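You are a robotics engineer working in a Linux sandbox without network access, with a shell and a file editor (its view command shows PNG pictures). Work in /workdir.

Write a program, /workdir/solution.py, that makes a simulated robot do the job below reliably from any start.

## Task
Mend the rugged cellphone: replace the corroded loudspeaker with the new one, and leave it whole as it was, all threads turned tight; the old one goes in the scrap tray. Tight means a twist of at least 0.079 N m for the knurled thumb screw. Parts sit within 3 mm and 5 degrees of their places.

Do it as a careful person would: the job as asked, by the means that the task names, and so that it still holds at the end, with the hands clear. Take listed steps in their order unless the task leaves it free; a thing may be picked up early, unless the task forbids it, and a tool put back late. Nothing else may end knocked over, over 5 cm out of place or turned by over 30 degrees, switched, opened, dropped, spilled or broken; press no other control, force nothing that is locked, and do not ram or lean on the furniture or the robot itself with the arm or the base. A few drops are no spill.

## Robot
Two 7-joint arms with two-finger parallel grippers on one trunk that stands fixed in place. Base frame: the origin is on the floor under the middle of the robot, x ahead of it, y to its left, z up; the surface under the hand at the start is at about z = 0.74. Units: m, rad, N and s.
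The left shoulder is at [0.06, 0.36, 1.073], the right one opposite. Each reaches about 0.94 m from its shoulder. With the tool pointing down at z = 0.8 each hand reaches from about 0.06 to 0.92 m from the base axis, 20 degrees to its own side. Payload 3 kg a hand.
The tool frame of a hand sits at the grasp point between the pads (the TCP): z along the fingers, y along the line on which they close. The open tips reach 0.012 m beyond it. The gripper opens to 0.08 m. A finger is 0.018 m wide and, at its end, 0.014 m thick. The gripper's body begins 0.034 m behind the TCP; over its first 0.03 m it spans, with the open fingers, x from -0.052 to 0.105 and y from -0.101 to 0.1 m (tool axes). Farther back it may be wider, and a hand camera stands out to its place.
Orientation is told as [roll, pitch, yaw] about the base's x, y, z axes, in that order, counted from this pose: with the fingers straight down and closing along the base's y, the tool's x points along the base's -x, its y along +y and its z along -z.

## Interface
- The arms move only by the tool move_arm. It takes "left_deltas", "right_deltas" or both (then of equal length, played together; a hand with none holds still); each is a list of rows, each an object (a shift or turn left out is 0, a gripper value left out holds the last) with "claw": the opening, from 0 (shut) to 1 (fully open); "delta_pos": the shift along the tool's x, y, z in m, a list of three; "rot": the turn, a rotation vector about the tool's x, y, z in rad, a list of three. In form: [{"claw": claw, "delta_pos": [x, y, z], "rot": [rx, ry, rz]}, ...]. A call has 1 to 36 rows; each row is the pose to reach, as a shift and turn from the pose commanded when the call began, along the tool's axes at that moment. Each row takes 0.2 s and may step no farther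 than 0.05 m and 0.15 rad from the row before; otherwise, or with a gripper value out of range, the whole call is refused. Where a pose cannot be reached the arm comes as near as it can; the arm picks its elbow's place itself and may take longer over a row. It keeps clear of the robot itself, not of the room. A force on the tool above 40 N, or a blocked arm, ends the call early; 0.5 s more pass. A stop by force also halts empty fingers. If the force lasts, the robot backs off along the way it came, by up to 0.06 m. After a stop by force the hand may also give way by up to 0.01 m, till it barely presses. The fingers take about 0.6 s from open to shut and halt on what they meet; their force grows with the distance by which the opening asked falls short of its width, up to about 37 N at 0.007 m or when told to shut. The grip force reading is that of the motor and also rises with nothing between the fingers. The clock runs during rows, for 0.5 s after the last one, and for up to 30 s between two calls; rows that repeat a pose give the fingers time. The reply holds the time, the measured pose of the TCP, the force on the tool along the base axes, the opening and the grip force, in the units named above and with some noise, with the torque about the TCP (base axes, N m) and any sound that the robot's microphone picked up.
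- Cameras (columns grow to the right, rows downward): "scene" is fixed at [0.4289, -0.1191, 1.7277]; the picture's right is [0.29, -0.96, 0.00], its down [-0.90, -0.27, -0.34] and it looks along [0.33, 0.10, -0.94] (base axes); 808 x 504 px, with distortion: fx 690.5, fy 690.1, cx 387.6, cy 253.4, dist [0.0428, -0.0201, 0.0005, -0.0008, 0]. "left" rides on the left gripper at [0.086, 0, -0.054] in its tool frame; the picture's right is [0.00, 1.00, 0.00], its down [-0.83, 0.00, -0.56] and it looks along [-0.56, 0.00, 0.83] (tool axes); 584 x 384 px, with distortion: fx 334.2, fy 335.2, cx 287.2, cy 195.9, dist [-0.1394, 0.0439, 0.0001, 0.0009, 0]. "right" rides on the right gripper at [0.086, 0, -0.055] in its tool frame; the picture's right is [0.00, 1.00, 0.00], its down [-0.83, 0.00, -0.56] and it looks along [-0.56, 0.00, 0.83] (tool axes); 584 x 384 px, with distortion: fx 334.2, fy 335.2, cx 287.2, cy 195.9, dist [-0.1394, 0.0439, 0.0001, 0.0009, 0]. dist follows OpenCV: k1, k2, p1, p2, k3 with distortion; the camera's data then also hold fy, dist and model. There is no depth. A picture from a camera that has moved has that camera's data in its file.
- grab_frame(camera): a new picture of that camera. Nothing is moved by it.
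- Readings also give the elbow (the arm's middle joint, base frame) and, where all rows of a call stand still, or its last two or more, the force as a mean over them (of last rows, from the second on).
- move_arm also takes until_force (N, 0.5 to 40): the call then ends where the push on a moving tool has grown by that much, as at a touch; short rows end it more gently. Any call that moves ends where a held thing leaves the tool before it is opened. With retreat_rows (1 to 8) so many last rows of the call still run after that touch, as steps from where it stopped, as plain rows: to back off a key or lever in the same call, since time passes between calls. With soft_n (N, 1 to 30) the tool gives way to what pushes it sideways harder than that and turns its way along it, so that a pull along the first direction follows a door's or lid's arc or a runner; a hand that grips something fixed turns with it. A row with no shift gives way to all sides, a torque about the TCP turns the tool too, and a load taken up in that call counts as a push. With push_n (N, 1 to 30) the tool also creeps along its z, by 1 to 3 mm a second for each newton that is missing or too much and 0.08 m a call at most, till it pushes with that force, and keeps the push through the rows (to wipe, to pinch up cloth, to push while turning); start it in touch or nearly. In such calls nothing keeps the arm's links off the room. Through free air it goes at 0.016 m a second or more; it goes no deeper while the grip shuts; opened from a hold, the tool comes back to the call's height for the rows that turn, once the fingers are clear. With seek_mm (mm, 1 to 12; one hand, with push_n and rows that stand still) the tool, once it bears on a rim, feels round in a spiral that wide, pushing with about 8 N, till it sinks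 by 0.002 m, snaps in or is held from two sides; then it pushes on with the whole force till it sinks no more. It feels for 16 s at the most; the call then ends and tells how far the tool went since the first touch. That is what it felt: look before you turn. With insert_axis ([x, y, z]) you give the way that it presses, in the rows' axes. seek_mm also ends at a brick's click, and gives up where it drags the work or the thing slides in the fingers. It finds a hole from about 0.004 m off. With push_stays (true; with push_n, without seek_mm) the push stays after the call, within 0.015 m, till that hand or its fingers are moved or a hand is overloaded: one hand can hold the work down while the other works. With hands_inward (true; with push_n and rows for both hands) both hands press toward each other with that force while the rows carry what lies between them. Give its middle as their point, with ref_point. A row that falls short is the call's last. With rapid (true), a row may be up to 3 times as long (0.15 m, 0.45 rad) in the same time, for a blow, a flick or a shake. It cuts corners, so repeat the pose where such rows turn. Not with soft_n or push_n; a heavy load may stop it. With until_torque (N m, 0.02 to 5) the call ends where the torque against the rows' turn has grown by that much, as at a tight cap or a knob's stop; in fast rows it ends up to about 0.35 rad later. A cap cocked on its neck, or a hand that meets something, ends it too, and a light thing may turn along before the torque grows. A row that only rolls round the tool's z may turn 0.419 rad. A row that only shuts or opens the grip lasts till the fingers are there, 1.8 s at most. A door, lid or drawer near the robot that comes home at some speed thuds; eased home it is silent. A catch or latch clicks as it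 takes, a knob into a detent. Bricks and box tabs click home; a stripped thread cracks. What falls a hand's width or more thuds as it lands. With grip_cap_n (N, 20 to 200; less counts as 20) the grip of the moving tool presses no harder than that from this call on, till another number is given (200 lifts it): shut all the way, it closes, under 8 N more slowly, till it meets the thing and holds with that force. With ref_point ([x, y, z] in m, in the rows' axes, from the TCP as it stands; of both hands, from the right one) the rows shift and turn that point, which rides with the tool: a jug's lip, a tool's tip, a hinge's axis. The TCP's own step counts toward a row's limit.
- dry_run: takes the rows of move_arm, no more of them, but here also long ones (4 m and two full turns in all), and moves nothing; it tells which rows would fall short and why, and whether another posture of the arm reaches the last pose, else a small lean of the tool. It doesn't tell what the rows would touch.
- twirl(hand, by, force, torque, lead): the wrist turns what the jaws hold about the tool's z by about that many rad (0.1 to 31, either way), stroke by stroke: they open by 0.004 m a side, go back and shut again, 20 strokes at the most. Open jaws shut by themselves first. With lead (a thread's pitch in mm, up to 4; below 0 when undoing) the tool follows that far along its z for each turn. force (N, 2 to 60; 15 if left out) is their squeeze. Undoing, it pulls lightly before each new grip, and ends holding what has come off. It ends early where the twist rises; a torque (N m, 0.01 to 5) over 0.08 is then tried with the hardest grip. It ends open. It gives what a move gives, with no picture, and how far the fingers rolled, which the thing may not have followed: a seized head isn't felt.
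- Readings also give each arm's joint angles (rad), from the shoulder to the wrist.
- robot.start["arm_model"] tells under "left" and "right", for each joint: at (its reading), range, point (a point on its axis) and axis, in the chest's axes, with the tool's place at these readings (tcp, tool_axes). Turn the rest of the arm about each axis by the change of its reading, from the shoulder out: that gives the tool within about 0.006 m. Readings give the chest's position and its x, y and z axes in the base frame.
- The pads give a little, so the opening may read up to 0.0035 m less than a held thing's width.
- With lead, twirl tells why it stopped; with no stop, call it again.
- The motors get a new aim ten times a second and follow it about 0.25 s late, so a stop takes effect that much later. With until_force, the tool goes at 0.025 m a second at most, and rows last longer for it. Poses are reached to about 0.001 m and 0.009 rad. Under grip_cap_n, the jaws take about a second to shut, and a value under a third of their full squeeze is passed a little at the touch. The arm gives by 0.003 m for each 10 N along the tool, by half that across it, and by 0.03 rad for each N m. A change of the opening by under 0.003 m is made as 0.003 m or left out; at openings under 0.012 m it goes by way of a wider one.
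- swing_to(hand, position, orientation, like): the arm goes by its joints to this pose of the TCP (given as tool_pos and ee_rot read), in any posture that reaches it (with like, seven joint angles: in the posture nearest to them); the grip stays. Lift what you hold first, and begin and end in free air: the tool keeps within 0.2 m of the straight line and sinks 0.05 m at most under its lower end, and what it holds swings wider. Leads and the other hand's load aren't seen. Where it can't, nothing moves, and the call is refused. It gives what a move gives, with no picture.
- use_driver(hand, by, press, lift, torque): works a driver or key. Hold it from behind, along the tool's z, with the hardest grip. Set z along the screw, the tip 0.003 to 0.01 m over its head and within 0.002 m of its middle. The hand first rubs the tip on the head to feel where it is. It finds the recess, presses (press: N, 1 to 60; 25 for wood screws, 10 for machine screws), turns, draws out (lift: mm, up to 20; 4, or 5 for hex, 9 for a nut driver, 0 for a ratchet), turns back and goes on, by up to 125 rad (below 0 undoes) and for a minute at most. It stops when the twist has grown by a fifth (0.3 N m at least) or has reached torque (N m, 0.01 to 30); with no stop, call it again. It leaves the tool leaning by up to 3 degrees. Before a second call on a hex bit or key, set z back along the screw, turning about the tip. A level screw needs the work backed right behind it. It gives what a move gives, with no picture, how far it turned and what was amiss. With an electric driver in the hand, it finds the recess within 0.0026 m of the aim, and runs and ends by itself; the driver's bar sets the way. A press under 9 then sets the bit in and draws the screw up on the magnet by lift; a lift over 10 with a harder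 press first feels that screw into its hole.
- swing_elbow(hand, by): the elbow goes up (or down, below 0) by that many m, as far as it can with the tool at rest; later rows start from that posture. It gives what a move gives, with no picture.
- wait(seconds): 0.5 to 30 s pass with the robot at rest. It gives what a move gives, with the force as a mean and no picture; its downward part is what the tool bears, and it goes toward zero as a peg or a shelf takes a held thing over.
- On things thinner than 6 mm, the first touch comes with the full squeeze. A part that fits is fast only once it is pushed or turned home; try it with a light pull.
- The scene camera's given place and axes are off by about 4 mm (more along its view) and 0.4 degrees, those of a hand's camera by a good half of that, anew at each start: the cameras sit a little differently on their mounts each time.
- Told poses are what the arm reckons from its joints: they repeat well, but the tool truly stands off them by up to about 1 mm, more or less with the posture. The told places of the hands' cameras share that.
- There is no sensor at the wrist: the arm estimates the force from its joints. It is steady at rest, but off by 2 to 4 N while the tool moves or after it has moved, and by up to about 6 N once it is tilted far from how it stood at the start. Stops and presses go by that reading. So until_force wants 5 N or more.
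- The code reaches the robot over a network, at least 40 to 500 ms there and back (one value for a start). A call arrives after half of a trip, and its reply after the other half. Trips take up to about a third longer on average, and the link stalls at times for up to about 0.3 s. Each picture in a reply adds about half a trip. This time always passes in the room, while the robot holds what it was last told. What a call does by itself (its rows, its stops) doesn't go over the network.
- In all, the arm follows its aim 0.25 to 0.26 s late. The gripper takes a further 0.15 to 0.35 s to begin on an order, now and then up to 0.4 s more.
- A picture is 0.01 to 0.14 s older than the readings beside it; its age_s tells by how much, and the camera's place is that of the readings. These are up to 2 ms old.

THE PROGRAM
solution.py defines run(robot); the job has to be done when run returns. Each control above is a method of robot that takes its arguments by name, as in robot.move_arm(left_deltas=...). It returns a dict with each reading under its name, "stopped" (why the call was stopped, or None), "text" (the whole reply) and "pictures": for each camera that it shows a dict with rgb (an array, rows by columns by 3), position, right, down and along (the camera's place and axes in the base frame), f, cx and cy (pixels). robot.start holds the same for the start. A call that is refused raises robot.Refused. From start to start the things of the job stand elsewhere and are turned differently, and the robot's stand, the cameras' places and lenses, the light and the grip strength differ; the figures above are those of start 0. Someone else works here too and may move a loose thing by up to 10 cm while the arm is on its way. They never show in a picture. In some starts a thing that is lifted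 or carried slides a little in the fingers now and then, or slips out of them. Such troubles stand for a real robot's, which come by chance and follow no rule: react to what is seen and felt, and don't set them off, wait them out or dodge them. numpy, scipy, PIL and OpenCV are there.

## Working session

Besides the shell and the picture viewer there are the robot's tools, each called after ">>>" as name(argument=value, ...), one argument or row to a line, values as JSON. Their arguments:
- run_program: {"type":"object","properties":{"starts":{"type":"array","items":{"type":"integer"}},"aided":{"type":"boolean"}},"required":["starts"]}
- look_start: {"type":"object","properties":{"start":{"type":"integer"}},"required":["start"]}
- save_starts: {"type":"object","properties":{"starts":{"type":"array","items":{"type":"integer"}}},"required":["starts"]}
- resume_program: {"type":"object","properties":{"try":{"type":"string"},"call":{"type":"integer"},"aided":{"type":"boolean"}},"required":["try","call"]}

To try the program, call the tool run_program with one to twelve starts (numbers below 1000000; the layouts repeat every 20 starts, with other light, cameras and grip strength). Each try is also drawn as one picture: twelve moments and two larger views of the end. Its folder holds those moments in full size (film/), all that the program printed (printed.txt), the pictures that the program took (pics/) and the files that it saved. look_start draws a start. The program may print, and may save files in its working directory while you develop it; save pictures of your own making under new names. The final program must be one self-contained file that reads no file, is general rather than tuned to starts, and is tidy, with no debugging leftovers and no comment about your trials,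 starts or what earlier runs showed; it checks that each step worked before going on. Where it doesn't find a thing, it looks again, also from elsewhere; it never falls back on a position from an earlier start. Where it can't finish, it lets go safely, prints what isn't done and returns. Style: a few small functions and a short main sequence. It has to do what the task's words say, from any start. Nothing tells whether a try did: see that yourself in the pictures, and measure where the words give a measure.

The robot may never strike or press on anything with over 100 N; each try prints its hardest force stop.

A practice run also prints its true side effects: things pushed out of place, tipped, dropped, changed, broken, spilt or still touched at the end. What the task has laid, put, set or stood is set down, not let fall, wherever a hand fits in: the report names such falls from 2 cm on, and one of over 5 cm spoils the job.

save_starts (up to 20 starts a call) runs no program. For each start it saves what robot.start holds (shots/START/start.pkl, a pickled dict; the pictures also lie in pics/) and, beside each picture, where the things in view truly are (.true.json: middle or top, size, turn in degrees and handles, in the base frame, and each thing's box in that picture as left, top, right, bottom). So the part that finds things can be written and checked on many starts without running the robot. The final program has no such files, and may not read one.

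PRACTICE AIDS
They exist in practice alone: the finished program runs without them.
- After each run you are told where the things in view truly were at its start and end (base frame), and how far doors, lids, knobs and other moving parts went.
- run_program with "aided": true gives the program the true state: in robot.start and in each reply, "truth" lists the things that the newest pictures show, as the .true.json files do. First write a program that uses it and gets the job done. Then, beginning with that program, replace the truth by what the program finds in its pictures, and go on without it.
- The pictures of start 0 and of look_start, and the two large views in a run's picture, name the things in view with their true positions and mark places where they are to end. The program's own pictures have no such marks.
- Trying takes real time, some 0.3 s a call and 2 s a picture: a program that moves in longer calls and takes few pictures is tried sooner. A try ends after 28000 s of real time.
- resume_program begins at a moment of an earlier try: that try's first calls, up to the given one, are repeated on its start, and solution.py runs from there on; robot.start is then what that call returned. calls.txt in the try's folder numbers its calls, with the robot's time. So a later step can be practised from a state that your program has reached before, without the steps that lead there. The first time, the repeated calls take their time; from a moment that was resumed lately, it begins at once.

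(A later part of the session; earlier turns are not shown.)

>>> run_program(
  starts=[122,123,124,125,126,127,128,129,130,131],
  aided=true,
)

```text
start 122: the program ran to its end; ended at 1017 s after 273 calls; force stops 0; side effects: none; picture: runs/049_start122/film.png
truly, at the start (base frame, m): new loudspeaker middle [0.62, -0.175, 0.755], turned -82.0 degrees; yellow rear shell middle [0.558, 0.01, 0.771], turned -90.0 degrees; knurled thumb screw middle [0.558, 0.065, 0.782], turned -90.0 degrees; knurled thumb screw middle [0.558, -0.045, 0.782], turned -90.0 degrees; scrap tray top [0.488, -0.23, 0.744], turned -90.0 degrees; rugged cellphone middle [0.558, 0.01, 0.766], turned -90.0 degrees; scrap tray middle [0.488, -0.23, 0.751], turned -90.0 degrees; spare part rest middle [0.62, -0.175, 0.746], turned -82.0 degrees; screw stand middle [0.638, 0.21, 0.746], turned -90.0 degrees; leaflet middle [0.818, 0.089, 0.873], turned -79.0 degrees
truly, at the end (base frame, m): new loudspeaker middle [0.62, -0.175, 0.755], turned -82.0 degrees; grey inner frame middle [0.559, 0.01, 0.771], turned -90.0 degrees; blue battery middle [0.513, -0.01, 0.761], turned -2.0 degrees; yellow rear shell middle [0.426, 0.011, 0.75], turned -1.0 degrees; knurled thumb screw middle [0.638, 0.234, 0.753], turned -84.0 degrees; knurled thumb screw middle [0.638, 0.186, 0.753], turned 82.0 degrees; scrap tray top [0.488, -0.23, 0.744], turned -90.0 degrees; scrap tray middle [0.488, -0.23, 0.751], turned -90.0 degrees; screw stand middle [0.638, 0.21, 0.746], turned -90.0 degrees; spare part rest middle [0.62, -0.175, 0.746], turned -82.0 degrees
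Stopped, as the battery is nowhere to be seen. Not done: take off the battery; take off the inner frame; scrap the old loudspeaker; fit the new loudspeaker; put back the inner frame; put back the battery; put back the rear shell; turn the upper thumb screw tight; turn the lower thumb screw tight
calls 273 looks 87 t 1017.0

start 123: the program ran to its end; ended at 1665 s after 471 calls; force stops 0; side effects: none; picture: runs/049_start123/film.png
truly, at the start (base frame, m): new loudspeaker middle [0.648, -0.125, 0.755], turned -96.0 degrees; yellow rear shell middle [0.608, 0.16, 0.771], turned -90.0 degrees; knurled thumb screw middle [0.608, 0.215, 0.782], turned -90.0 degrees; knurled thumb screw middle [0.608, 0.105, 0.782], turned -90.0 degrees; scrap tray top [0.549, -0.005, 0.744], turned 158.0 degrees; rugged cellphone middle [0.608, 0.16, 0.766], turned -90.0 degrees; spare part rest middle [0.648, -0.125, 0.746], turned -96.0 degrees; scrap tray middle [0.549, -0.005, 0.751], turned 158.0 degrees; screw stand middle [0.688, 0.36, 0.746], turned -90.0 degrees; leaflet middle [0.894, 0.053, 0.873], turned -78.0 degrees
truly, at the end (base frame, m): new loudspeaker middle [0.648, -0.125, 0.755], turned -96.0 degrees; grey inner frame middle [0.609, 0.159, 0.771], turned -90.0 degrees; blue battery middle [0.563, 0.186, 0.761], turned -1.0 degrees; yellow rear shell middle [0.474, 0.158, 0.75], turned 1.0 degrees; knurled thumb screw middle [0.688, 0.384, 0.753], turned -169.0 degrees; knurled thumb screw middle [0.688, 0.336, 0.753], turned -98.0 degrees; scrap tray top [0.549, -0.005, 0.744], turned 158.0 degrees; screw stand middle [0.688, 0.36, 0.746], turned -90.0 degrees; module board middle [0.603, -0.625, 0.746], turned -90.0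 degrees; rugged cellphone middle [0.608, 0.16, 0.766], turned -90.0 degrees; spare part rest middle [0.648, -0.125, 0.746], turned -96.0 degrees
Stopped, as the battery cannot be gripped. Not done: take off the battery; take off the inner frame; scrap the old loudspeaker; fit the new loudspeaker; put back the inner frame; put back the battery; put back the rear shell; turn the upper thumb screw tight; turn the lower thumb screw tight
calls 471 looks 121 t 1664.8

start 124: the program ran to its end; ended at 1048 s after 367 calls; force stops 0; side effects: none; picture: runs/049_start124/film.png
truly, at the start (base frame, m): new loudspeaker middle [0.694, -0.059, 0.755], turned -105.0 degrees; yellow rear shell middle [0.608, 0.11, 0.771], turned -90.0 degrees; knurled thumb screw middle [0.608, 0.165, 0.782], turned -90.0 degrees; knurled thumb screw middle [0.608, 0.055, 0.782], turned -90.0 degrees; scrap tray top [0.538, -0.13, 0.744], turned -90.0 degrees; rugged cellphone middle [0.608, 0.11, 0.766], turned -90.0 degrees; screw stand middle [0.688, 0.31, 0.746], turned -90.0 degrees; scrap tray middle [0.538, -0.13, 0.751], turned -90.0 degrees; leaflet middle [0.897, 0.101, 0.873], turned -82.0 degrees; spare part rest middle [0.694, -0.059, 0.746], turned -105.0 degrees
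truly, at the end (base frame, m): new loudspeaker middle [0.694, -0.059, 0.755], turned -105.0 degrees; grey inner frame middle [0.5, 0.013, 0.743], turned 41.0 degrees; blue battery middle [0.509, 0.202, 0.744], turned -42.0 degrees; yellow rear shell middle [0.484, 0.11, 0.75], turned 0.0 degrees; knurled thumb screw middle [0.688, 0.334, 0.753], turned -56.0 degrees; knurled thumb screw middle [0.688, 0.286, 0.753], turned 83.0 degrees; corroded loudspeaker middle [0.521, -0.225, 0.743], turned -73.0 degrees; scrap tray top [0.538, -0.13, 0.744], turned -90.0 degrees; screw stand middle [0.688, 0.31, 0.746], turned -90.0 degrees; scrap tray middle [0.538, -0.13, 0.751], turned -90.0 degrees; module board middle [0.603, -0.675, 0.746], turned -90.0 degrees; rugged cellphone middle [0.608, 0.11, 0.766], turned -90.0 degrees
Stopped, as the left hand is caught. Not done: scrap the old loudspeaker; fit the new loudspeaker; put back the inner frame; put back the battery; put back the rear shell; turn the upper thumb screw tight; turn the lower thumb screw tight
calls 367 looks 108 t 1048.0

start 125: the program ran to its end; ended at 1250 s after 431 calls; force stops 1, the hardest at 40 N; side effects: none; picture: runs/049_start125/film.png
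truly, at the start (base frame, m): new loudspeaker middle [0.628, -0.072, 0.755], turned -86.0 degrees; yellow rear shell middle [0.658, 0.06, 0.771], turned -90.0 degrees; knurled thumb screw middle [0.658, 0.115, 0.782], turned -90.0 degrees; knurled thumb screw middle [0.658, 0.005, 0.782], turned -90.0 degrees; scrap tray top [0.588, -0.18, 0.744], turned -90.0 degrees; scrap tray middle [0.588, -0.18, 0.751], turned -90.0 degrees; screw stand middle [0.738, 0.26, 0.746], turned -90.0 degrees; spare part rest middle [0.628, -0.072, 0.746], turned -86.0 degrees; rugged cellphone middle [0.658, 0.06, 0.766], turned -90.0 degrees
truly, at the end (base frame, m): new loudspeaker middle [0.628, -0.072, 0.755], turned -86.0 degrees; yellow rear shell middle [0.658, 0.061, 0.771], turned -90.0 degrees; knurled thumb screw middle [0.738, 0.285, 0.754], turned -90.0 degrees; scrap tray top [0.559, -0.181, 0.744], turned -116.0 degrees; scrap tray middle [0.559, -0.181, 0.751], turned -116.0 degrees; screw stand middle [0.738, 0.261, 0.746], turned -90.0 degrees
Stopped, as the lower thumb screw cannot be gripped. Not done: take out the lower thumb screw; take off the rear shell; take off the battery; take off the inner frame; scrap the old loudspeaker; fit the new loudspeaker; put back the inner frame; put back the battery; put back the rear shell; turn the upper thumb screw tight; turn the lower thumb screw tight
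calls 431 looks 150 t 1249.6

start 126: the program ran to its end; ended at 1576 s after 575 calls; force stops 0; side effects: none; picture: runs/049_start126/film.png
truly, at the start (base frame, m): new loudspeaker middle [0.666, -0.048, 0.755], turned -55.0 degrees; yellow rear shell middle [0.608, 0.11, 0.771], turned -90.0 degrees; knurled thumb screw middle [0.608, 0.165, 0.782], turned -90.0 degrees; knurled thumb screw middle [0.608, 0.055, 0.782], turned -90.0 degrees; scrap tray top [0.538, -0.037, 0.744], turned 11.0 degrees; screw stand middle [0.688, 0.31, 0.746], turned -90.0 degrees; rugged cellphone middle [0.608, 0.11, 0.766], turned -90.0 degrees; scrap tray middle [0.538, -0.037, 0.751], turned 11.0 degrees; spare part rest middle [0.666, -0.048, 0.746], turned -55.0 degrees; leaflet middle [0.882, 0.107, 0.873], turned -94.0 degrees
truly, at the end (base frame, m): new loudspeaker middle [0.625, 0.057, 0.775], turned -102.0 degrees; grey inner frame middle [0.609, 0.262, 0.743], turned -90.0 degrees; blue battery middle [0.456, 0.201, 0.744], turned -42.0 degrees; yellow rear shell middle [0.475, 0.11, 0.75], turned 2.0 degrees; knurled thumb screw middle [0.688, 0.334, 0.753], turned -79.0 degrees; knurled thumb screw middle [0.688, 0.286, 0.753], turned -75.0 degrees; corroded loudspeaker middle [0.538, -0.038, 0.747], turned -78.0 degrees; scrap tray top [0.538, -0.037, 0.744], turned 11.0 degrees; screw stand middle [0.688, 0.31, 0.746], turned -90.0 degrees; module board middle [0.603, -0.675, 0.746], turned -90.0 degrees; rugged cellphone middle [0.608, 0.11, 0.766], turned -90.0 degrees; scrap tray middle [0.538, -0.037, 0.751], turned 11.0 degrees
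Stopped, as the new loudspeaker cannot be gripped. Not done: fit the new loudspeaker; put back the inner frame; put back the battery; put back the rear shell; turn the upper thumb screw tight; turn the lower thumb screw tight
calls 575 looks 172 t 1576.2

start 127: the program ran to its end; ended at 1896 s after 694 calls; force stops 0; side effects: none; picture: runs/049_start127/film.png
truly, at the start (base frame, m): new loudspeaker middle [0.518, -0.182, 0.755], turned -75.0 degrees; yellow rear shell middle [0.558, 0.11, 0.771], turned -90.0 degrees; knurled thumb screw middle [0.558, 0.165, 0.782], turned -90.0 degrees; knurled thumb screw middle [0.558, 0.055, 0.782], turned -90.0 degrees; scrap tray top [0.513, -0.048, 0.744], turned -167.0 degrees; spare part rest middle [0.518, -0.182, 0.746], turned -75.0 degrees; scrap tray middle [0.513, -0.048, 0.751], turned -167.0 degrees; screw stand middle [0.638, 0.31, 0.746], turned -90.0 degrees; rugged cellphone middle [0.558, 0.11, 0.766], turned -90.0 degrees; leaflet middle [0.852, 0.097, 0.873], turned -105.0 degrees
truly, at the end (base frame, m): yellow rear shell middle [0.558, 0.11, 0.771], turned -90.0 degrees; knurled thumb screw middle [0.558, 0.165, 0.782], turned -33.0 degrees; knurled thumb screw middle [0.558, 0.055, 0.782], turned -51.0 degrees; corroded loudspeaker middle [0.512, -0.049, 0.747], turned -77.0 degrees; scrap tray top [0.513, -0.048, 0.744], turned -167.0 degrees; screw stand middle [0.638, 0.312, 0.746], turned -90.0 degrees; spare part rest middle [0.518, -0.182, 0.746], turned -75.0 degrees; rugged cellphone middle [0.558, 0.11, 0.766], turned -90.0 degrees; module board middle [0.553, -0.675, 0.746], turned -90.0 degrees; scrap tray middle [0.513, -0.048, 0.751], turned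 -167.0 degrees
calls 694 looks 162 t 1895.5

start 128: the program ran to its end; ended at 2189 s after 839 calls; force stops 1, the hardest at 40 N; side effects: none; picture: runs/049_start128/film.png
truly, at the start (base frame, m): new loudspeaker middle [0.635, -0.104, 0.755], turned -95.0 degrees; yellow rear shell middle [0.608, 0.06, 0.771], turned -90.0 degrees; knurled thumb screw middle [0.608, 0.115, 0.782], turned -90.0 degrees; knurled thumb screw middle [0.608, 0.005, 0.782], turned -90.0 degrees; scrap tray top [0.538, -0.18, 0.744], turned -90.0 degrees; scrap tray middle [0.538, -0.18, 0.751], turned -90.0 degrees; spare part rest middle [0.635, -0.104, 0.746], turned -95.0 degrees; rugged cellphone middle [0.608, 0.06, 0.766], turned -90.0 degrees; screw stand middle [0.688, 0.26, 0.746], turned -90.0 degrees; leaflet middle [0.904, 0.094, 0.873], turned -93.0 degrees
truly, at the end (base frame, m): yellow rear shell middle [0.608, 0.06, 0.771], turned -90.0 degrees; knurled thumb screw middle [0.608, 0.115, 0.782], turned -169.0 degrees; knurled thumb screw middle [0.608, 0.005, 0.782], turned -45.0 degrees; corroded loudspeaker middle [0.538, -0.18, 0.747], turned 0.0 degrees; scrap tray top [0.538, -0.18, 0.744], turned -90.0 degrees; scrap tray middle [0.538, -0.18, 0.751], turned -90.0 degrees; screw stand middle [0.687, 0.26, 0.746], turned -90.0 degrees; spare part rest middle [0.635, -0.104, 0.746], turned -95.0 degrees; clamp rest middle [0.603, 0.72, 0.746], turned -90.0 degrees; module board middle [0.603, -0.725, 0.746], turned -90.0 degrees; rugged cellphone middle [0.608, 0.06, 0.766], turned -90.0 degrees
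calls 839 looks 206 t 2188.8

start 129: the program ran to its end; ended at 1773 s after 673 calls; force stops 0; side effects: none; picture: runs/049_start129/film.png
truly, at the start (base frame, m): new loudspeaker middle [0.7, -0.186, 0.755], turned -89.0 degrees; yellow rear shell middle [0.608, 0.06, 0.771], turned -90.0 degrees; knurled thumb screw middle [0.608, 0.115, 0.782], turned -90.0 degrees; knurled thumb screw middle [0.608, 0.005, 0.782], turned -90.0 degrees; scrap tray top [0.578, -0.123, 0.744], turned -97.0 degrees; scrap tray middle [0.578, -0.123, 0.751], turned -97.0 degrees; rugged cellphone middle [0.608, 0.06, 0.766], turned -90.0 degrees; spare part rest middle [0.7, -0.186, 0.746], turned -89.0 degrees; screw stand middle [0.688, 0.26, 0.746], turned -90.0 degrees; leaflet middle [0.883, 0.137, 0.873], turned -85.0 degrees
truly, at the end (base frame, m): yellow rear shell middle [0.608, 0.059, 0.771], turned -90.0 degrees; knurled thumb screw middle [0.608, 0.115, 0.782], turned -144.0 degrees; knurled thumb screw middle [0.608, 0.005, 0.782], turned -126.0 degrees; corroded loudspeaker middle [0.582, -0.124, 0.747], turned -8.0 degrees; scrap tray top [0.578, -0.123, 0.744], turned -97.0 degrees; screw stand middle [0.688, 0.259, 0.746], turned -90.0 degrees; scrap tray middle [0.578, -0.123, 0.751], turned -97.0 degrees; spare part rest middle [0.7, -0.186, 0.746], turned -89.0 degrees; red clamp bar middle [0.618, 0.72, 0.757], turned -90.0 degrees; clamp rest middle [0.603, 0.72, 0.746], turned -90.0 degrees; module board middle [0.603, -0.725, 0.746], turned -90.0 degrees; rugged cellphone middle [0.608, 0.06, 0.766], turned -90.0 degrees
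calls 673 looks 164 t 1772.8

start 130: the program ran to its end; ended at 2319 s after 870 calls; force stops 0; side effects: none; picture: runs/049_start130/film.png
truly, at the start (base frame, m): new loudspeaker middle [0.752, -0.025, 0.755], turned -57.0 degrees; yellow rear shell middle [0.608, 0.11, 0.771], turned -90.0 degrees; knurled thumb screw middle [0.608, 0.165, 0.782], turned -90.0 degrees; knurled thumb screw middle [0.608, 0.055, 0.782], turned -90.0 degrees; scrap tray top [0.538, -0.13, 0.744], turned -90.0 degrees; scrap tray middle [0.538, -0.13, 0.751], turned -90.0 degrees; screw stand middle [0.688, 0.31, 0.746], turned -90.0 degrees; rugged cellphone middle [0.608, 0.11, 0.766], turned -90.0 degrees; spare part rest middle [0.752, -0.025, 0.746], turned -57.0 degrees
truly, at the end (base frame, m): yellow rear shell middle [0.608, 0.11, 0.771], turned -90.0 degrees; knurled thumb screw middle [0.608, 0.165, 0.782], turned -143.0 degrees; knurled thumb screw middle [0.608, 0.055, 0.782], turned 39.0 degrees; corroded loudspeaker middle [0.538, -0.13, 0.747], turned 0.0 degrees; scrap tray top [0.538, -0.13, 0.744], turned -90.0 degrees; screw stand middle [0.688, 0.308, 0.746], turned -91.0 degrees; scrap tray middle [0.538, -0.13, 0.751], turned -90.0 degrees; module board middle [0.603, -0.675, 0.746], turned -90.0 degrees; rugged cellphone middle [0.608, 0.11, 0.766], turned -90.0 degrees
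calls 870 looks 200 t 2319.0

start 131: the program ran to its end; ended at 2270 s after 809 calls; force stops 0; side effects: none; picture: runs/049_start131/film.png
truly, at the start (base frame, m): new loudspeaker middle [0.847, -0.166, 0.755], turned -124.0 degrees; yellow rear shell middle [0.758, 0.06, 0.771], turned -90.0 degrees; knurled thumb screw middle [0.758, 0.115, 0.782], turned -90.0 degrees; knurled thumb screw middle [0.758, 0.005, 0.782], turned -90.0 degrees; scrap tray top [0.688, -0.18, 0.744], turned -90.0 degrees; scrap tray middle [0.688, -0.18, 0.751], turned -90.0 degrees; rugged cellphone middle [0.758, 0.06, 0.766], turned -90.0 degrees; spare part rest middle [0.847, -0.166, 0.746], turned -124.0 degrees
truly, at the end (base frame, m): yellow rear shell middle [0.758, 0.06, 0.771], turned -90.0 degrees; knurled thumb screw middle [0.758, 0.115, 0.782], turned -173.0 degrees; knurled thumb screw middle [0.758, 0.005, 0.782], turned 143.0 degrees; corroded loudspeaker middle [0.689, -0.18, 0.747], turned 0.0 degrees; scrap tray top [0.688, -0.18, 0.744], turned -90.0 degrees; scrap tray middle [0.688, -0.18, 0.751], turned -90.0 degrees
calls 809 looks 193 t 2270.0
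```

```bash
cd /workdir/dev; wc -l sol.py; sed -n 1,330p sol.py
```

```text
936 sol.py
"""Replace the loudspeaker of a rugged cellphone, looking with the two hand cameras.

Poses are 4x4 matrices in the base frame. A part's pose lies in the middle of its top face,
z up, x along the phone; a hand's pose is its TCP, z up along the fingers, y across the jaws.
"""
from collections import namedtuple
from itertools import chain, product

import cv2
import numpy as np
from scipy.spatial.transform import Rotation

MM = 0.001
TABLE = 0.74
TIPS = 0.0125      # from the TCP to the ends of the fingers
CLEAR = 0.041      # above the table: the top of the closed phone
REACH = 0.79       # from the shoulder, with the fingers straight down
ALONG = -np.pi / 2  # the yaw at which the phone is first looked for
PITCH = 0.8        # of the thumb screws, in mm
TIGHT = 0.079      # N m
THREAD = 0.0042    # the way of a thumb screw from resting on its thread to tight
GAP = 0.007        # between a part and an open finger
SMALL = 0.03       # a load narrower than this doesn't block the camera's view
STEEP = 0.6        # the most that the hand can lean near the table, any way
LEAN = 0.96        # the most that it can lean away from its camera
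TRIES = 6
TAPS = np.array([(0, 0), (-2, 0), (2, 0), (-1, 2), (-1, -2), (1, -2), (1, 2), (4, 0), (-4, 0)]) * 0.52 * MM
CELL, CELLS = 0.004, 100  # of a map of the table: the size of a cell, and how many lie each side of its middle
FLIP = np.diag([-1.0, 1.0, -1.0, 1.0])


class Stuck(Exception):
    """A step can't be finished."""


class Slipped(Exception):
    """The held part has left the fingers."""


# ---------------------------------------------------------------- geometry

def pose(x=0.0, y=0.0, z=0.0, yaw=0.0, pitch=0.0, roll=0.0):
    m = np.eye(4)
    m[:3, :3] = Rotation.from_euler('ZXY', [yaw, roll, pitch]).as_matrix()
    m[:3, 3] = x, y, z
    return m


def numbers(m):
    return np.r_[m[:3, 3], Rotation.from_matrix(m[:3, :3]).as_euler('ZXY')[[0, 2, 1]]]


def nudge(m, step):
    """The pose shifted by step[:3] and turned by step[3:], in its own axes."""
    change = np.eye(4)
    change[:3, :3] = Rotation.from_rotvec(step[3:]).as_matrix()
    change[:3, 3] = step[:3]
    return m @ change


def offset(a, b):
    """The step that nudges a to b."""
    change = np.linalg.inv(a) @ b
    return np.r_[change[:3, 3], Rotation.from_matrix(change[:3, :3]).as_rotvec()]


def place(at, points):
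    return points @ at[:3, :3].T + at[:3, 3]


def raised(m, by):
    return pose(z=by) @ m


def at_height(m, z):
    return raised(m, z - m[2, 3])


def level(m):
    return pose(*numbers(m)[:4])


def apart(a, b):
    return np.linalg.norm(a[:2, 3] - b[:2, 3])


def tilt(m):
    return np.arccos(np.clip(m[2, 2], -1, 1))


def eased(m, most):
    """The pose turned toward level till it tilts by no more than that."""
    axis = np.cross(m[2, :3], (0, 0, 1))
    return nudge(m, np.r_[0, 0, 0, axis / (np.linalg.norm(axis) + 1e-9) * min(0.0, most - tilt(m))])


def heading(a, b):
    """The yaw of the line between two poses, taken in its outward sense."""
    return wrap(np.arctan2(*(b - a)[1::-1, 3]), np.pi)


def wrap(angle, period=2 * np.pi):
    return (angle + period / 2) % period - period / 2


# ---------------------------------------------------------------- what the parts look like

LIGHT = np.array([1.0, 0.0, 0.0])
DARK = -np.array([0.5, 0.7, 0.0])
GOLD = np.array([0.7, 0.0, -0.7])
RED = np.array([0.7, -0.7, 0.0])
RUST = np.array([0.9, -0.5, 0.0])
STEEL = np.array([0.2, -0.2, 0.8])
PALE = np.array([0.7, -0.5, 0.4])
GREY = np.array([3.0, -3.0, 0.0])


def spaced(count):
    count = int(round(count))
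    return (np.arange(count) + 0.5) / max(count, 1) * 2 - 1


def edge(tone, long, wide, corner=0.0, x=0.0, y=0.0, z=0.0, wall=0.0, gap=2.0, keep=None):
    """Points round a rounded rectangle (mm). For each, five vectors: its place, the edge's direction,
    the way in, the change of colour on going in, and the way to the foot of its wall."""
    half = [long / 2 - corner, wide / 2 - corner]
    rows = []
    for side in range(4):
        c, s = np.cos(side * np.pi / 2), np.sin(side * np.pi / 2)
        out, along = half[side % 2], half[1 - side % 2]
        local = [(out + corner, t * along, 0.0) for t in spaced(2 * along / gap)]
        local += [(out + corner * np.cos(t), along + corner * np.sin(t), t)
                  for t in (spaced(corner * np.pi / 2 / gap) + 1) * np.pi / 4]
        rows += [(x + c * u - s * v, y + s * u + c * v, t + side * np.pi / 2) for u, v, t in local]
    return np.array([[(u * MM, v * MM, z * MM), (-np.sin(t), np.cos(t), 0), (-np.cos(t), -np.sin(t), 0), tone,
                      (0, 0, wall * MM)] for u, v, t in rows if keep is None or keep(u, v)])


def ring(tone, size, **where):
    return edge(tone, size, size, size / 2, gap=min(size / 5, 2), **where)


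def flank(model, x, z):
    """A model drawn on the side of a part that is up when it has pitched over, round that point (mm)."""
    turned = model @ pose(pitch=np.pi / 2)[:3, :3]
    turned[:, 0] += x * MM, 0, z * MM
    turned[:, 3] = model[:, 3]
    return turned


def knurl(up):
    """The two rims of a lying screw's head, as far down as its band shines."""
    rims = [edge(PALE, 16.2, 16.2, 8.1, z=z, gap=1.2, keep=lambda u, v: u < -up) for z in (-0.5, -7.5)]
    rims[0][:, 2], rims[1][:, 2] = (0, 0, -1), (0, 0, 1)
    return np.vstack(rims)


# height: of the top over the foot; least: the share of its edges that has to be seen;
# twin: the turn after which it looks the same; width: between the jaws; rise: of the TCP over the top in a grip;
# guises: further models, each with a pitch at which the part can rest
Part = namedtuple('Part', 'name model height least twin width rise guises', defaults=(2 * np.pi, 0.0, 0.0, ()))
ROUND = 0.001

SHELL = Part('rear shell', np.vstack(
    [edge(DARK, 33.9, 39.9, 4, x=-6), ring(DARK, 10.7, x=-35), edge(GOLD, 127.2, 57.2, 9, wall=-20, gap=8)]
    + [edge(DARK, 1.65, 22, x=x, gap=5.4) for x in (21, 25, 29, 33, 37)]), 0.020, 0.6, width=0.058, rise=-0.002)
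BATTERY = Part('battery', np.vstack(
    [edge(LIGHT, 44.3, 35.35, x=4.2)] + [edge(GOLD, 5.8, 5.15, x=-23.7, y=y, keep=lambda u, v: u > -26)
                                         for y in (-8, 0, 8)]), 0.008, 0.7, width=0.038, rise=0.006)
FRAME = Part('inner frame', np.vstack(
    [edge(LIGHT, 94.7, 46.8, gap=2.5, keep=lambda u, v: abs(u) > 34), ring(DARK, 4.4, x=-40.7),
     edge(GOLD, 6, 24, x=-30.9, z=4, wall=-4, gap=1.5, keep=lambda u, v: u < -31.4)]
    + [edge(DARK, 1.1, 18, x=x, gap=6) for x in (34.6, 37.1)]), 0.002, 0.6, width=0.047, rise=0.010)
NEW = Part('new loudspeaker', np.vstack(
    [edge(DARK, 12.9, 19.8, 3, z=-1, gap=1.2), edge(LIGHT, 7.4, 12.1, 1.7, z=-1, gap=1.2)]),
    0.007, 0.7, np.pi, 0.028, 0.009, [(flank(edge(STEEL, 6, 28, 0.5, wall=-19, gap=1.2), -10, -4), np.pi / 2),
                                      (edge(STEEL, 20, 28, 2, z=-7, wall=6, gap=1.2), np.pi)])
OLD = Part('corroded loudspeaker', edge(RUST, 20, 28, 2, z=-1, gap=1.2), 0.007, 0.58, np.pi, 0.028, 0.009,
           [(edge(tone, 20, 28, 2, z=-1, wall=-6, gap=1.2), 0.0) for tone in (-RED, GOLD)]
           + [(flank(edge(tone, 6, 28, 0.5, wall=-19, gap=1.2), -10, -4), np.pi / 2) for tone in (-RED, GOLD)])
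SHANK = flank(edge(PALE, 10, 2.7, 0.8, gap=1.2, keep=lambda u, v: u < 3), -0.8, -13)
SCREW = Part('thumb screw', ring(STEEL, 16, z=-0.6), 0.018, 0.7, ROUND, 0.016, 0.0035,
             [(knurl(3.5), 1.0), (ring(GREY, 15.7, z=-0.3, wall=-7), 1.0), (np.vstack([knurl(4), SHANK]), np.pi / 2),
              (ring(STEEL, 16, z=-7.5), np.pi)])
UPPER, LOWER = SCREW._replace(name='upper thumb screw'), SCREW._replace(name='lower thumb screw')
TIP = SCREW._replace(model=edge(DARK, 3.2, 3.2, 1.6, z=-18, gap=0.5, keep=lambda u, v: u < 0.2))
POSTS = Part('open phone', np.vstack([ring(GOLD, 9.45, x=x) for x in (-55.3, 55.3)]), 0.0385, 0.7, np.pi)
POCKET = Part('speaker pocket', np.vstack(
    [edge(GOLD, 3.4, 5.4, y=y, gap=1) for y in (-6, 6)] + [edge(DARK, 23.2, 31.4, z=3, wall=-3)]), 0.021, 0.65, np.pi)
STAND = Part('screw stand', edge(DARK, 35.8, 89.7, wall=-2, gap=3), 0.002, 0.75, np.pi)
TRAY = Part('scrap tray', edge(RED, 85.5, 111, 8, z=-2, wall=-16.5, gap=5), 0.022, 0.55, np.pi)
REST = Part('spare part rest', edge(LIGHT, 70, 70, 8, gap=4), 0.003, 0.75, np.pi / 2)

# how far a fit may move a pose (m, rad): lying flat, flat at any height, lying anyhow, between the jaws
FLAT = np.array([1, 1, 1e-6, 1e-5, 1e-5, 1])
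LEVEL = np.array([1, 1, 0.003, 1e-5, 1e-5, 1])
LOOSE = np.array([1, 1, 0.005, 0.05, 0.05, 1])
FREE = np.array([1, 1, 1, 0.5, 0.5, 1])
HELD = np.array([0.005, 0.001, 0.002, 0.005, 0.02, 0.01])
SIDEWAYS = np.array([0.005, 0.002, 1e-6, 1e-5, 1e-5, 1e-5])


# ---------------------------------------------------------------- seeing

def project(rows, onto):
    """The places and inward normals of an outline under a mapping onto a plane."""
    uv, along, inward = (onto(rows[:, 0] + 1e-4 * way) for way in (0, rows[:, 1], rows[:, 2]))
    normal = (along - uv)[:, ::-1] * [1, -1]
    normal /= np.linalg.norm(normal, axis=1)[:, None] + 1e-15
    return uv, normal * np.sign(np.sum(normal * (inward - uv), 1))[:, None]


class Look:
    """One picture of a hand camera."""

    def __init__(self, picture, hand, mount):
        self.lens, self.hand, self.camera = picture, hand, hand @ mount
        self.rgb = cv2.GaussianBlur(picture['rgb'].astype(np.float32), (0, 0), 0.6)

    def pixels(self, points, camera=None):
        camera = self.camera if camera is None else camera
        ahead = (points - camera[:3, 3]) @ camera[:3, :3]
        x, y = (np.clip(ahead[..., k] / np.maximum(ahead[..., 2], MM), -2, 2) for k in (0, 1))
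        k1, k2, p1, p2, k3 = self.lens['dist']
        r = x * x + y * y
        grow = 1 + r * (k1 + r * (k2 + r * k3))
        u = x * grow + 2 * p1 * x * y + p2 * (r + 2 * x * x)
        v = y * grow + 2 * p2 * x * y + p1 * (r + 2 * y * y)
        return np.stack([self.lens['f'] * u + self.lens['cx'], self.lens['fy'] * v + self.lens['cy']], -1)

    def inside(self, uv):
        return np.all((uv > 3) & (uv < np.array(self.rgb.shape[1::-1]) - 4), -1)

    def colours(self, uv, rgb=None):
        return cv2.remap(self.rgb if rgb is None else rgb, uv.astype(np.float32), None, cv2.INTER_CUBIC,
                         borderMode=cv2.BORDER_REPLICATE)

    def pixel_size(self, at):
        return np.linalg.norm(self.camera[:3, 3] - at[:3, 3]) / self.lens['f']

    def top_view(self, at, cells, cell):
        """The plane of a pose seen from above (rows along its x), and which cells are in the picture."""
        x, y = np.mgrid[-cells:cells + 1, -cells:cells + 1] * cell
        uv = self.pixels(place(at, np.dstack([x, y, 0 * x])))
        soft = cv2.GaussianBlur(self.rgb, (0, 0), 0.5 * cell / self.pixel_size(at))
        return self.colours(uv, soft), self.inside(uv)

    def outline(self, model, at):
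        """The model as the camera sees it: a wall that faces the camera ends at its foot."""
        eye, model = place(np.linalg.inv(at), self.camera[:3, 3]), model.copy()
        facing = np.sum((eye - model[:, 0]) * model[:, 2], 1) < 0
        model[facing, 0] += model[facing, 4]
        return model

    def edges(self, model, at, reach):
        """Pairs each point of the model with the best edge within so many pixels.
        Gives the points, their edges' pixels and normals, and how many points might have been paired."""
        rows = self.outline(model, at)
        uv, normal = project(rows, lambda points: self.pixels(place(at, points)))
        steps = np.arange(-reach - 1, reach + 1.1, 0.5)
        colours = self.colours(uv[:, None] + steps[:, None] * normal[:, None])
        profile = np.einsum('nsc,nc->ns', colours, rows[:, 3])
        slope = (profile[:, 2:] - profile[:, :-2]) / (colours.mean((1, 2))[:, None] + 15)
        peak = (slope[:, 1:-1] >= slope[:, 2:]) & (slope[:, 1:-1] > slope[:, :-2])
        best = np.argmax(slope[:, 1:-1] * peak / (1 + (steps[2:-2] / reach) ** 2), 1)
        each = np.arange(len(rows))
        before, top, after = (slope[each, best + k] for k in range(3))
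        shift = steps[best + 2] + 0.25 * (after - before) / np.maximum(2 * top - before - after, 1e-6)
        seen = self.inside(uv)
        good = seen & peak[each, best] & (top > 0.04)
        return rows[good, 0], (uv + shift[:, None] * normal)[good], normal[good], max(seen.sum(), 0.6 * len(rows))

    def misses(self, edges, at, camera=None):
        points, uv, normal, _ = edges
        return np.sum((self.pixels(place(at, points), camera) - uv) * normal, 1)

    def match(self, part, at):
        """The share of the part's edges that the picture shows where they belong."""
        edges = self.edges(part.model, at, 2)
        return np.sum(np.abs(self.misses(edges, at)) < 1) / edges[3]


def solve(misses, step, give, reach):
    """Least squares that heeds stray edges little and keeps the step to about `give`."""
    for _ in range(3):
        miss = misses(step)
        weight = 1 / np.hypot(1, miss / max(0.4, reach / 4))
        slopes = np.array([misses(step + 1e-6 * unit) - miss for unit in np.eye(len(step))]) * 1e6
        step = step - np.linalg.lstsq(np.vstack([(slopes * weight).T, np.diag(1 / give)]),
                                      np.r_[miss * weight, step / give], rcond=None)[0]
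    return step


def fit(looks, part, guess, give, reach=8):
    """Pulls the part's model onto the pictures' edges; gives its pose and how well it matches."""
    flat, step = level(guess), np.zeros(6)
    lie = np.linalg.inv(flat) @ guess
    for pixels in (reach, reach * 0.6, 3, 2):
        edges = [(look, look.edges(part.model, nudge(flat, step) @ lie, pixels)) for look in looks]
        step = solve(lambda x: np.concatenate([look.misses(each, nudge(flat, x) @ lie) for look, each in edges]),
                     step, give, pixels)
    at = nudge(flat, step) @ lie
    return at, np.mean([look.match(part, at) for look in looks])


def candidates(look, model, near, spread, turn, lie=np.eye(4)):
    """The three poses within a distance and a turn of a level pose at which the picture is most like the model,
    each with how many pixels it may be off."""
    size = np.linalg.norm(model[:, 0], axis=1).max()
    cell = max(size / 22, look.pixel_size(near), spread / 100)
    border = int(max(size * 1.3, 0.02) / cell) + 2
    top, seen = look.top_view(near, int(spread / cell) + border, cell)
    top = np.log(np.maximum(cv2.GaussianBlur(top, (0, 0), 0.7), 0) + 20)
    field = np.dstack(np.gradient(top, axis=(0, 1)))
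    field *= seen[..., None] / (np.linalg.norm(field, axis=2, keepdims=True) + 0.05)
    eye = place(np.linalg.inv(near), look.camera[:3, 3])

    def shadow(points):
        return (eye + (points - eye) * (eye[2] / (eye[2] - points[:, 2:])))[:, :2]

    best, best_yaw = -np.inf, 0.0
    for yaw in turn * spaced(max(1, 2 * turn * size / cell / 1.5)):
        turned = pose(yaw=yaw) @ lie
        rows = look.outline(model, near @ turned)
        points, normals = project(rows, lambda points: shadow(place(turned, points)))
        stamp = np.zeros((2 * border + 1, 2 * border + 1, 6), np.float32)
        cells = np.clip(np.round(points / cell).astype(int) + border, 0, 2 * border)
        np.add.at(stamp, tuple(cells.T), (normals[:, :, None] * rows[:, None, 3] / len(rows)).reshape(-1, 6))
        score = cv2.matchTemplate(field.astype(np.float32), stamp, cv2.TM_CCORR)
        best_yaw = np.where(score > best, yaw, best_yaw)
```

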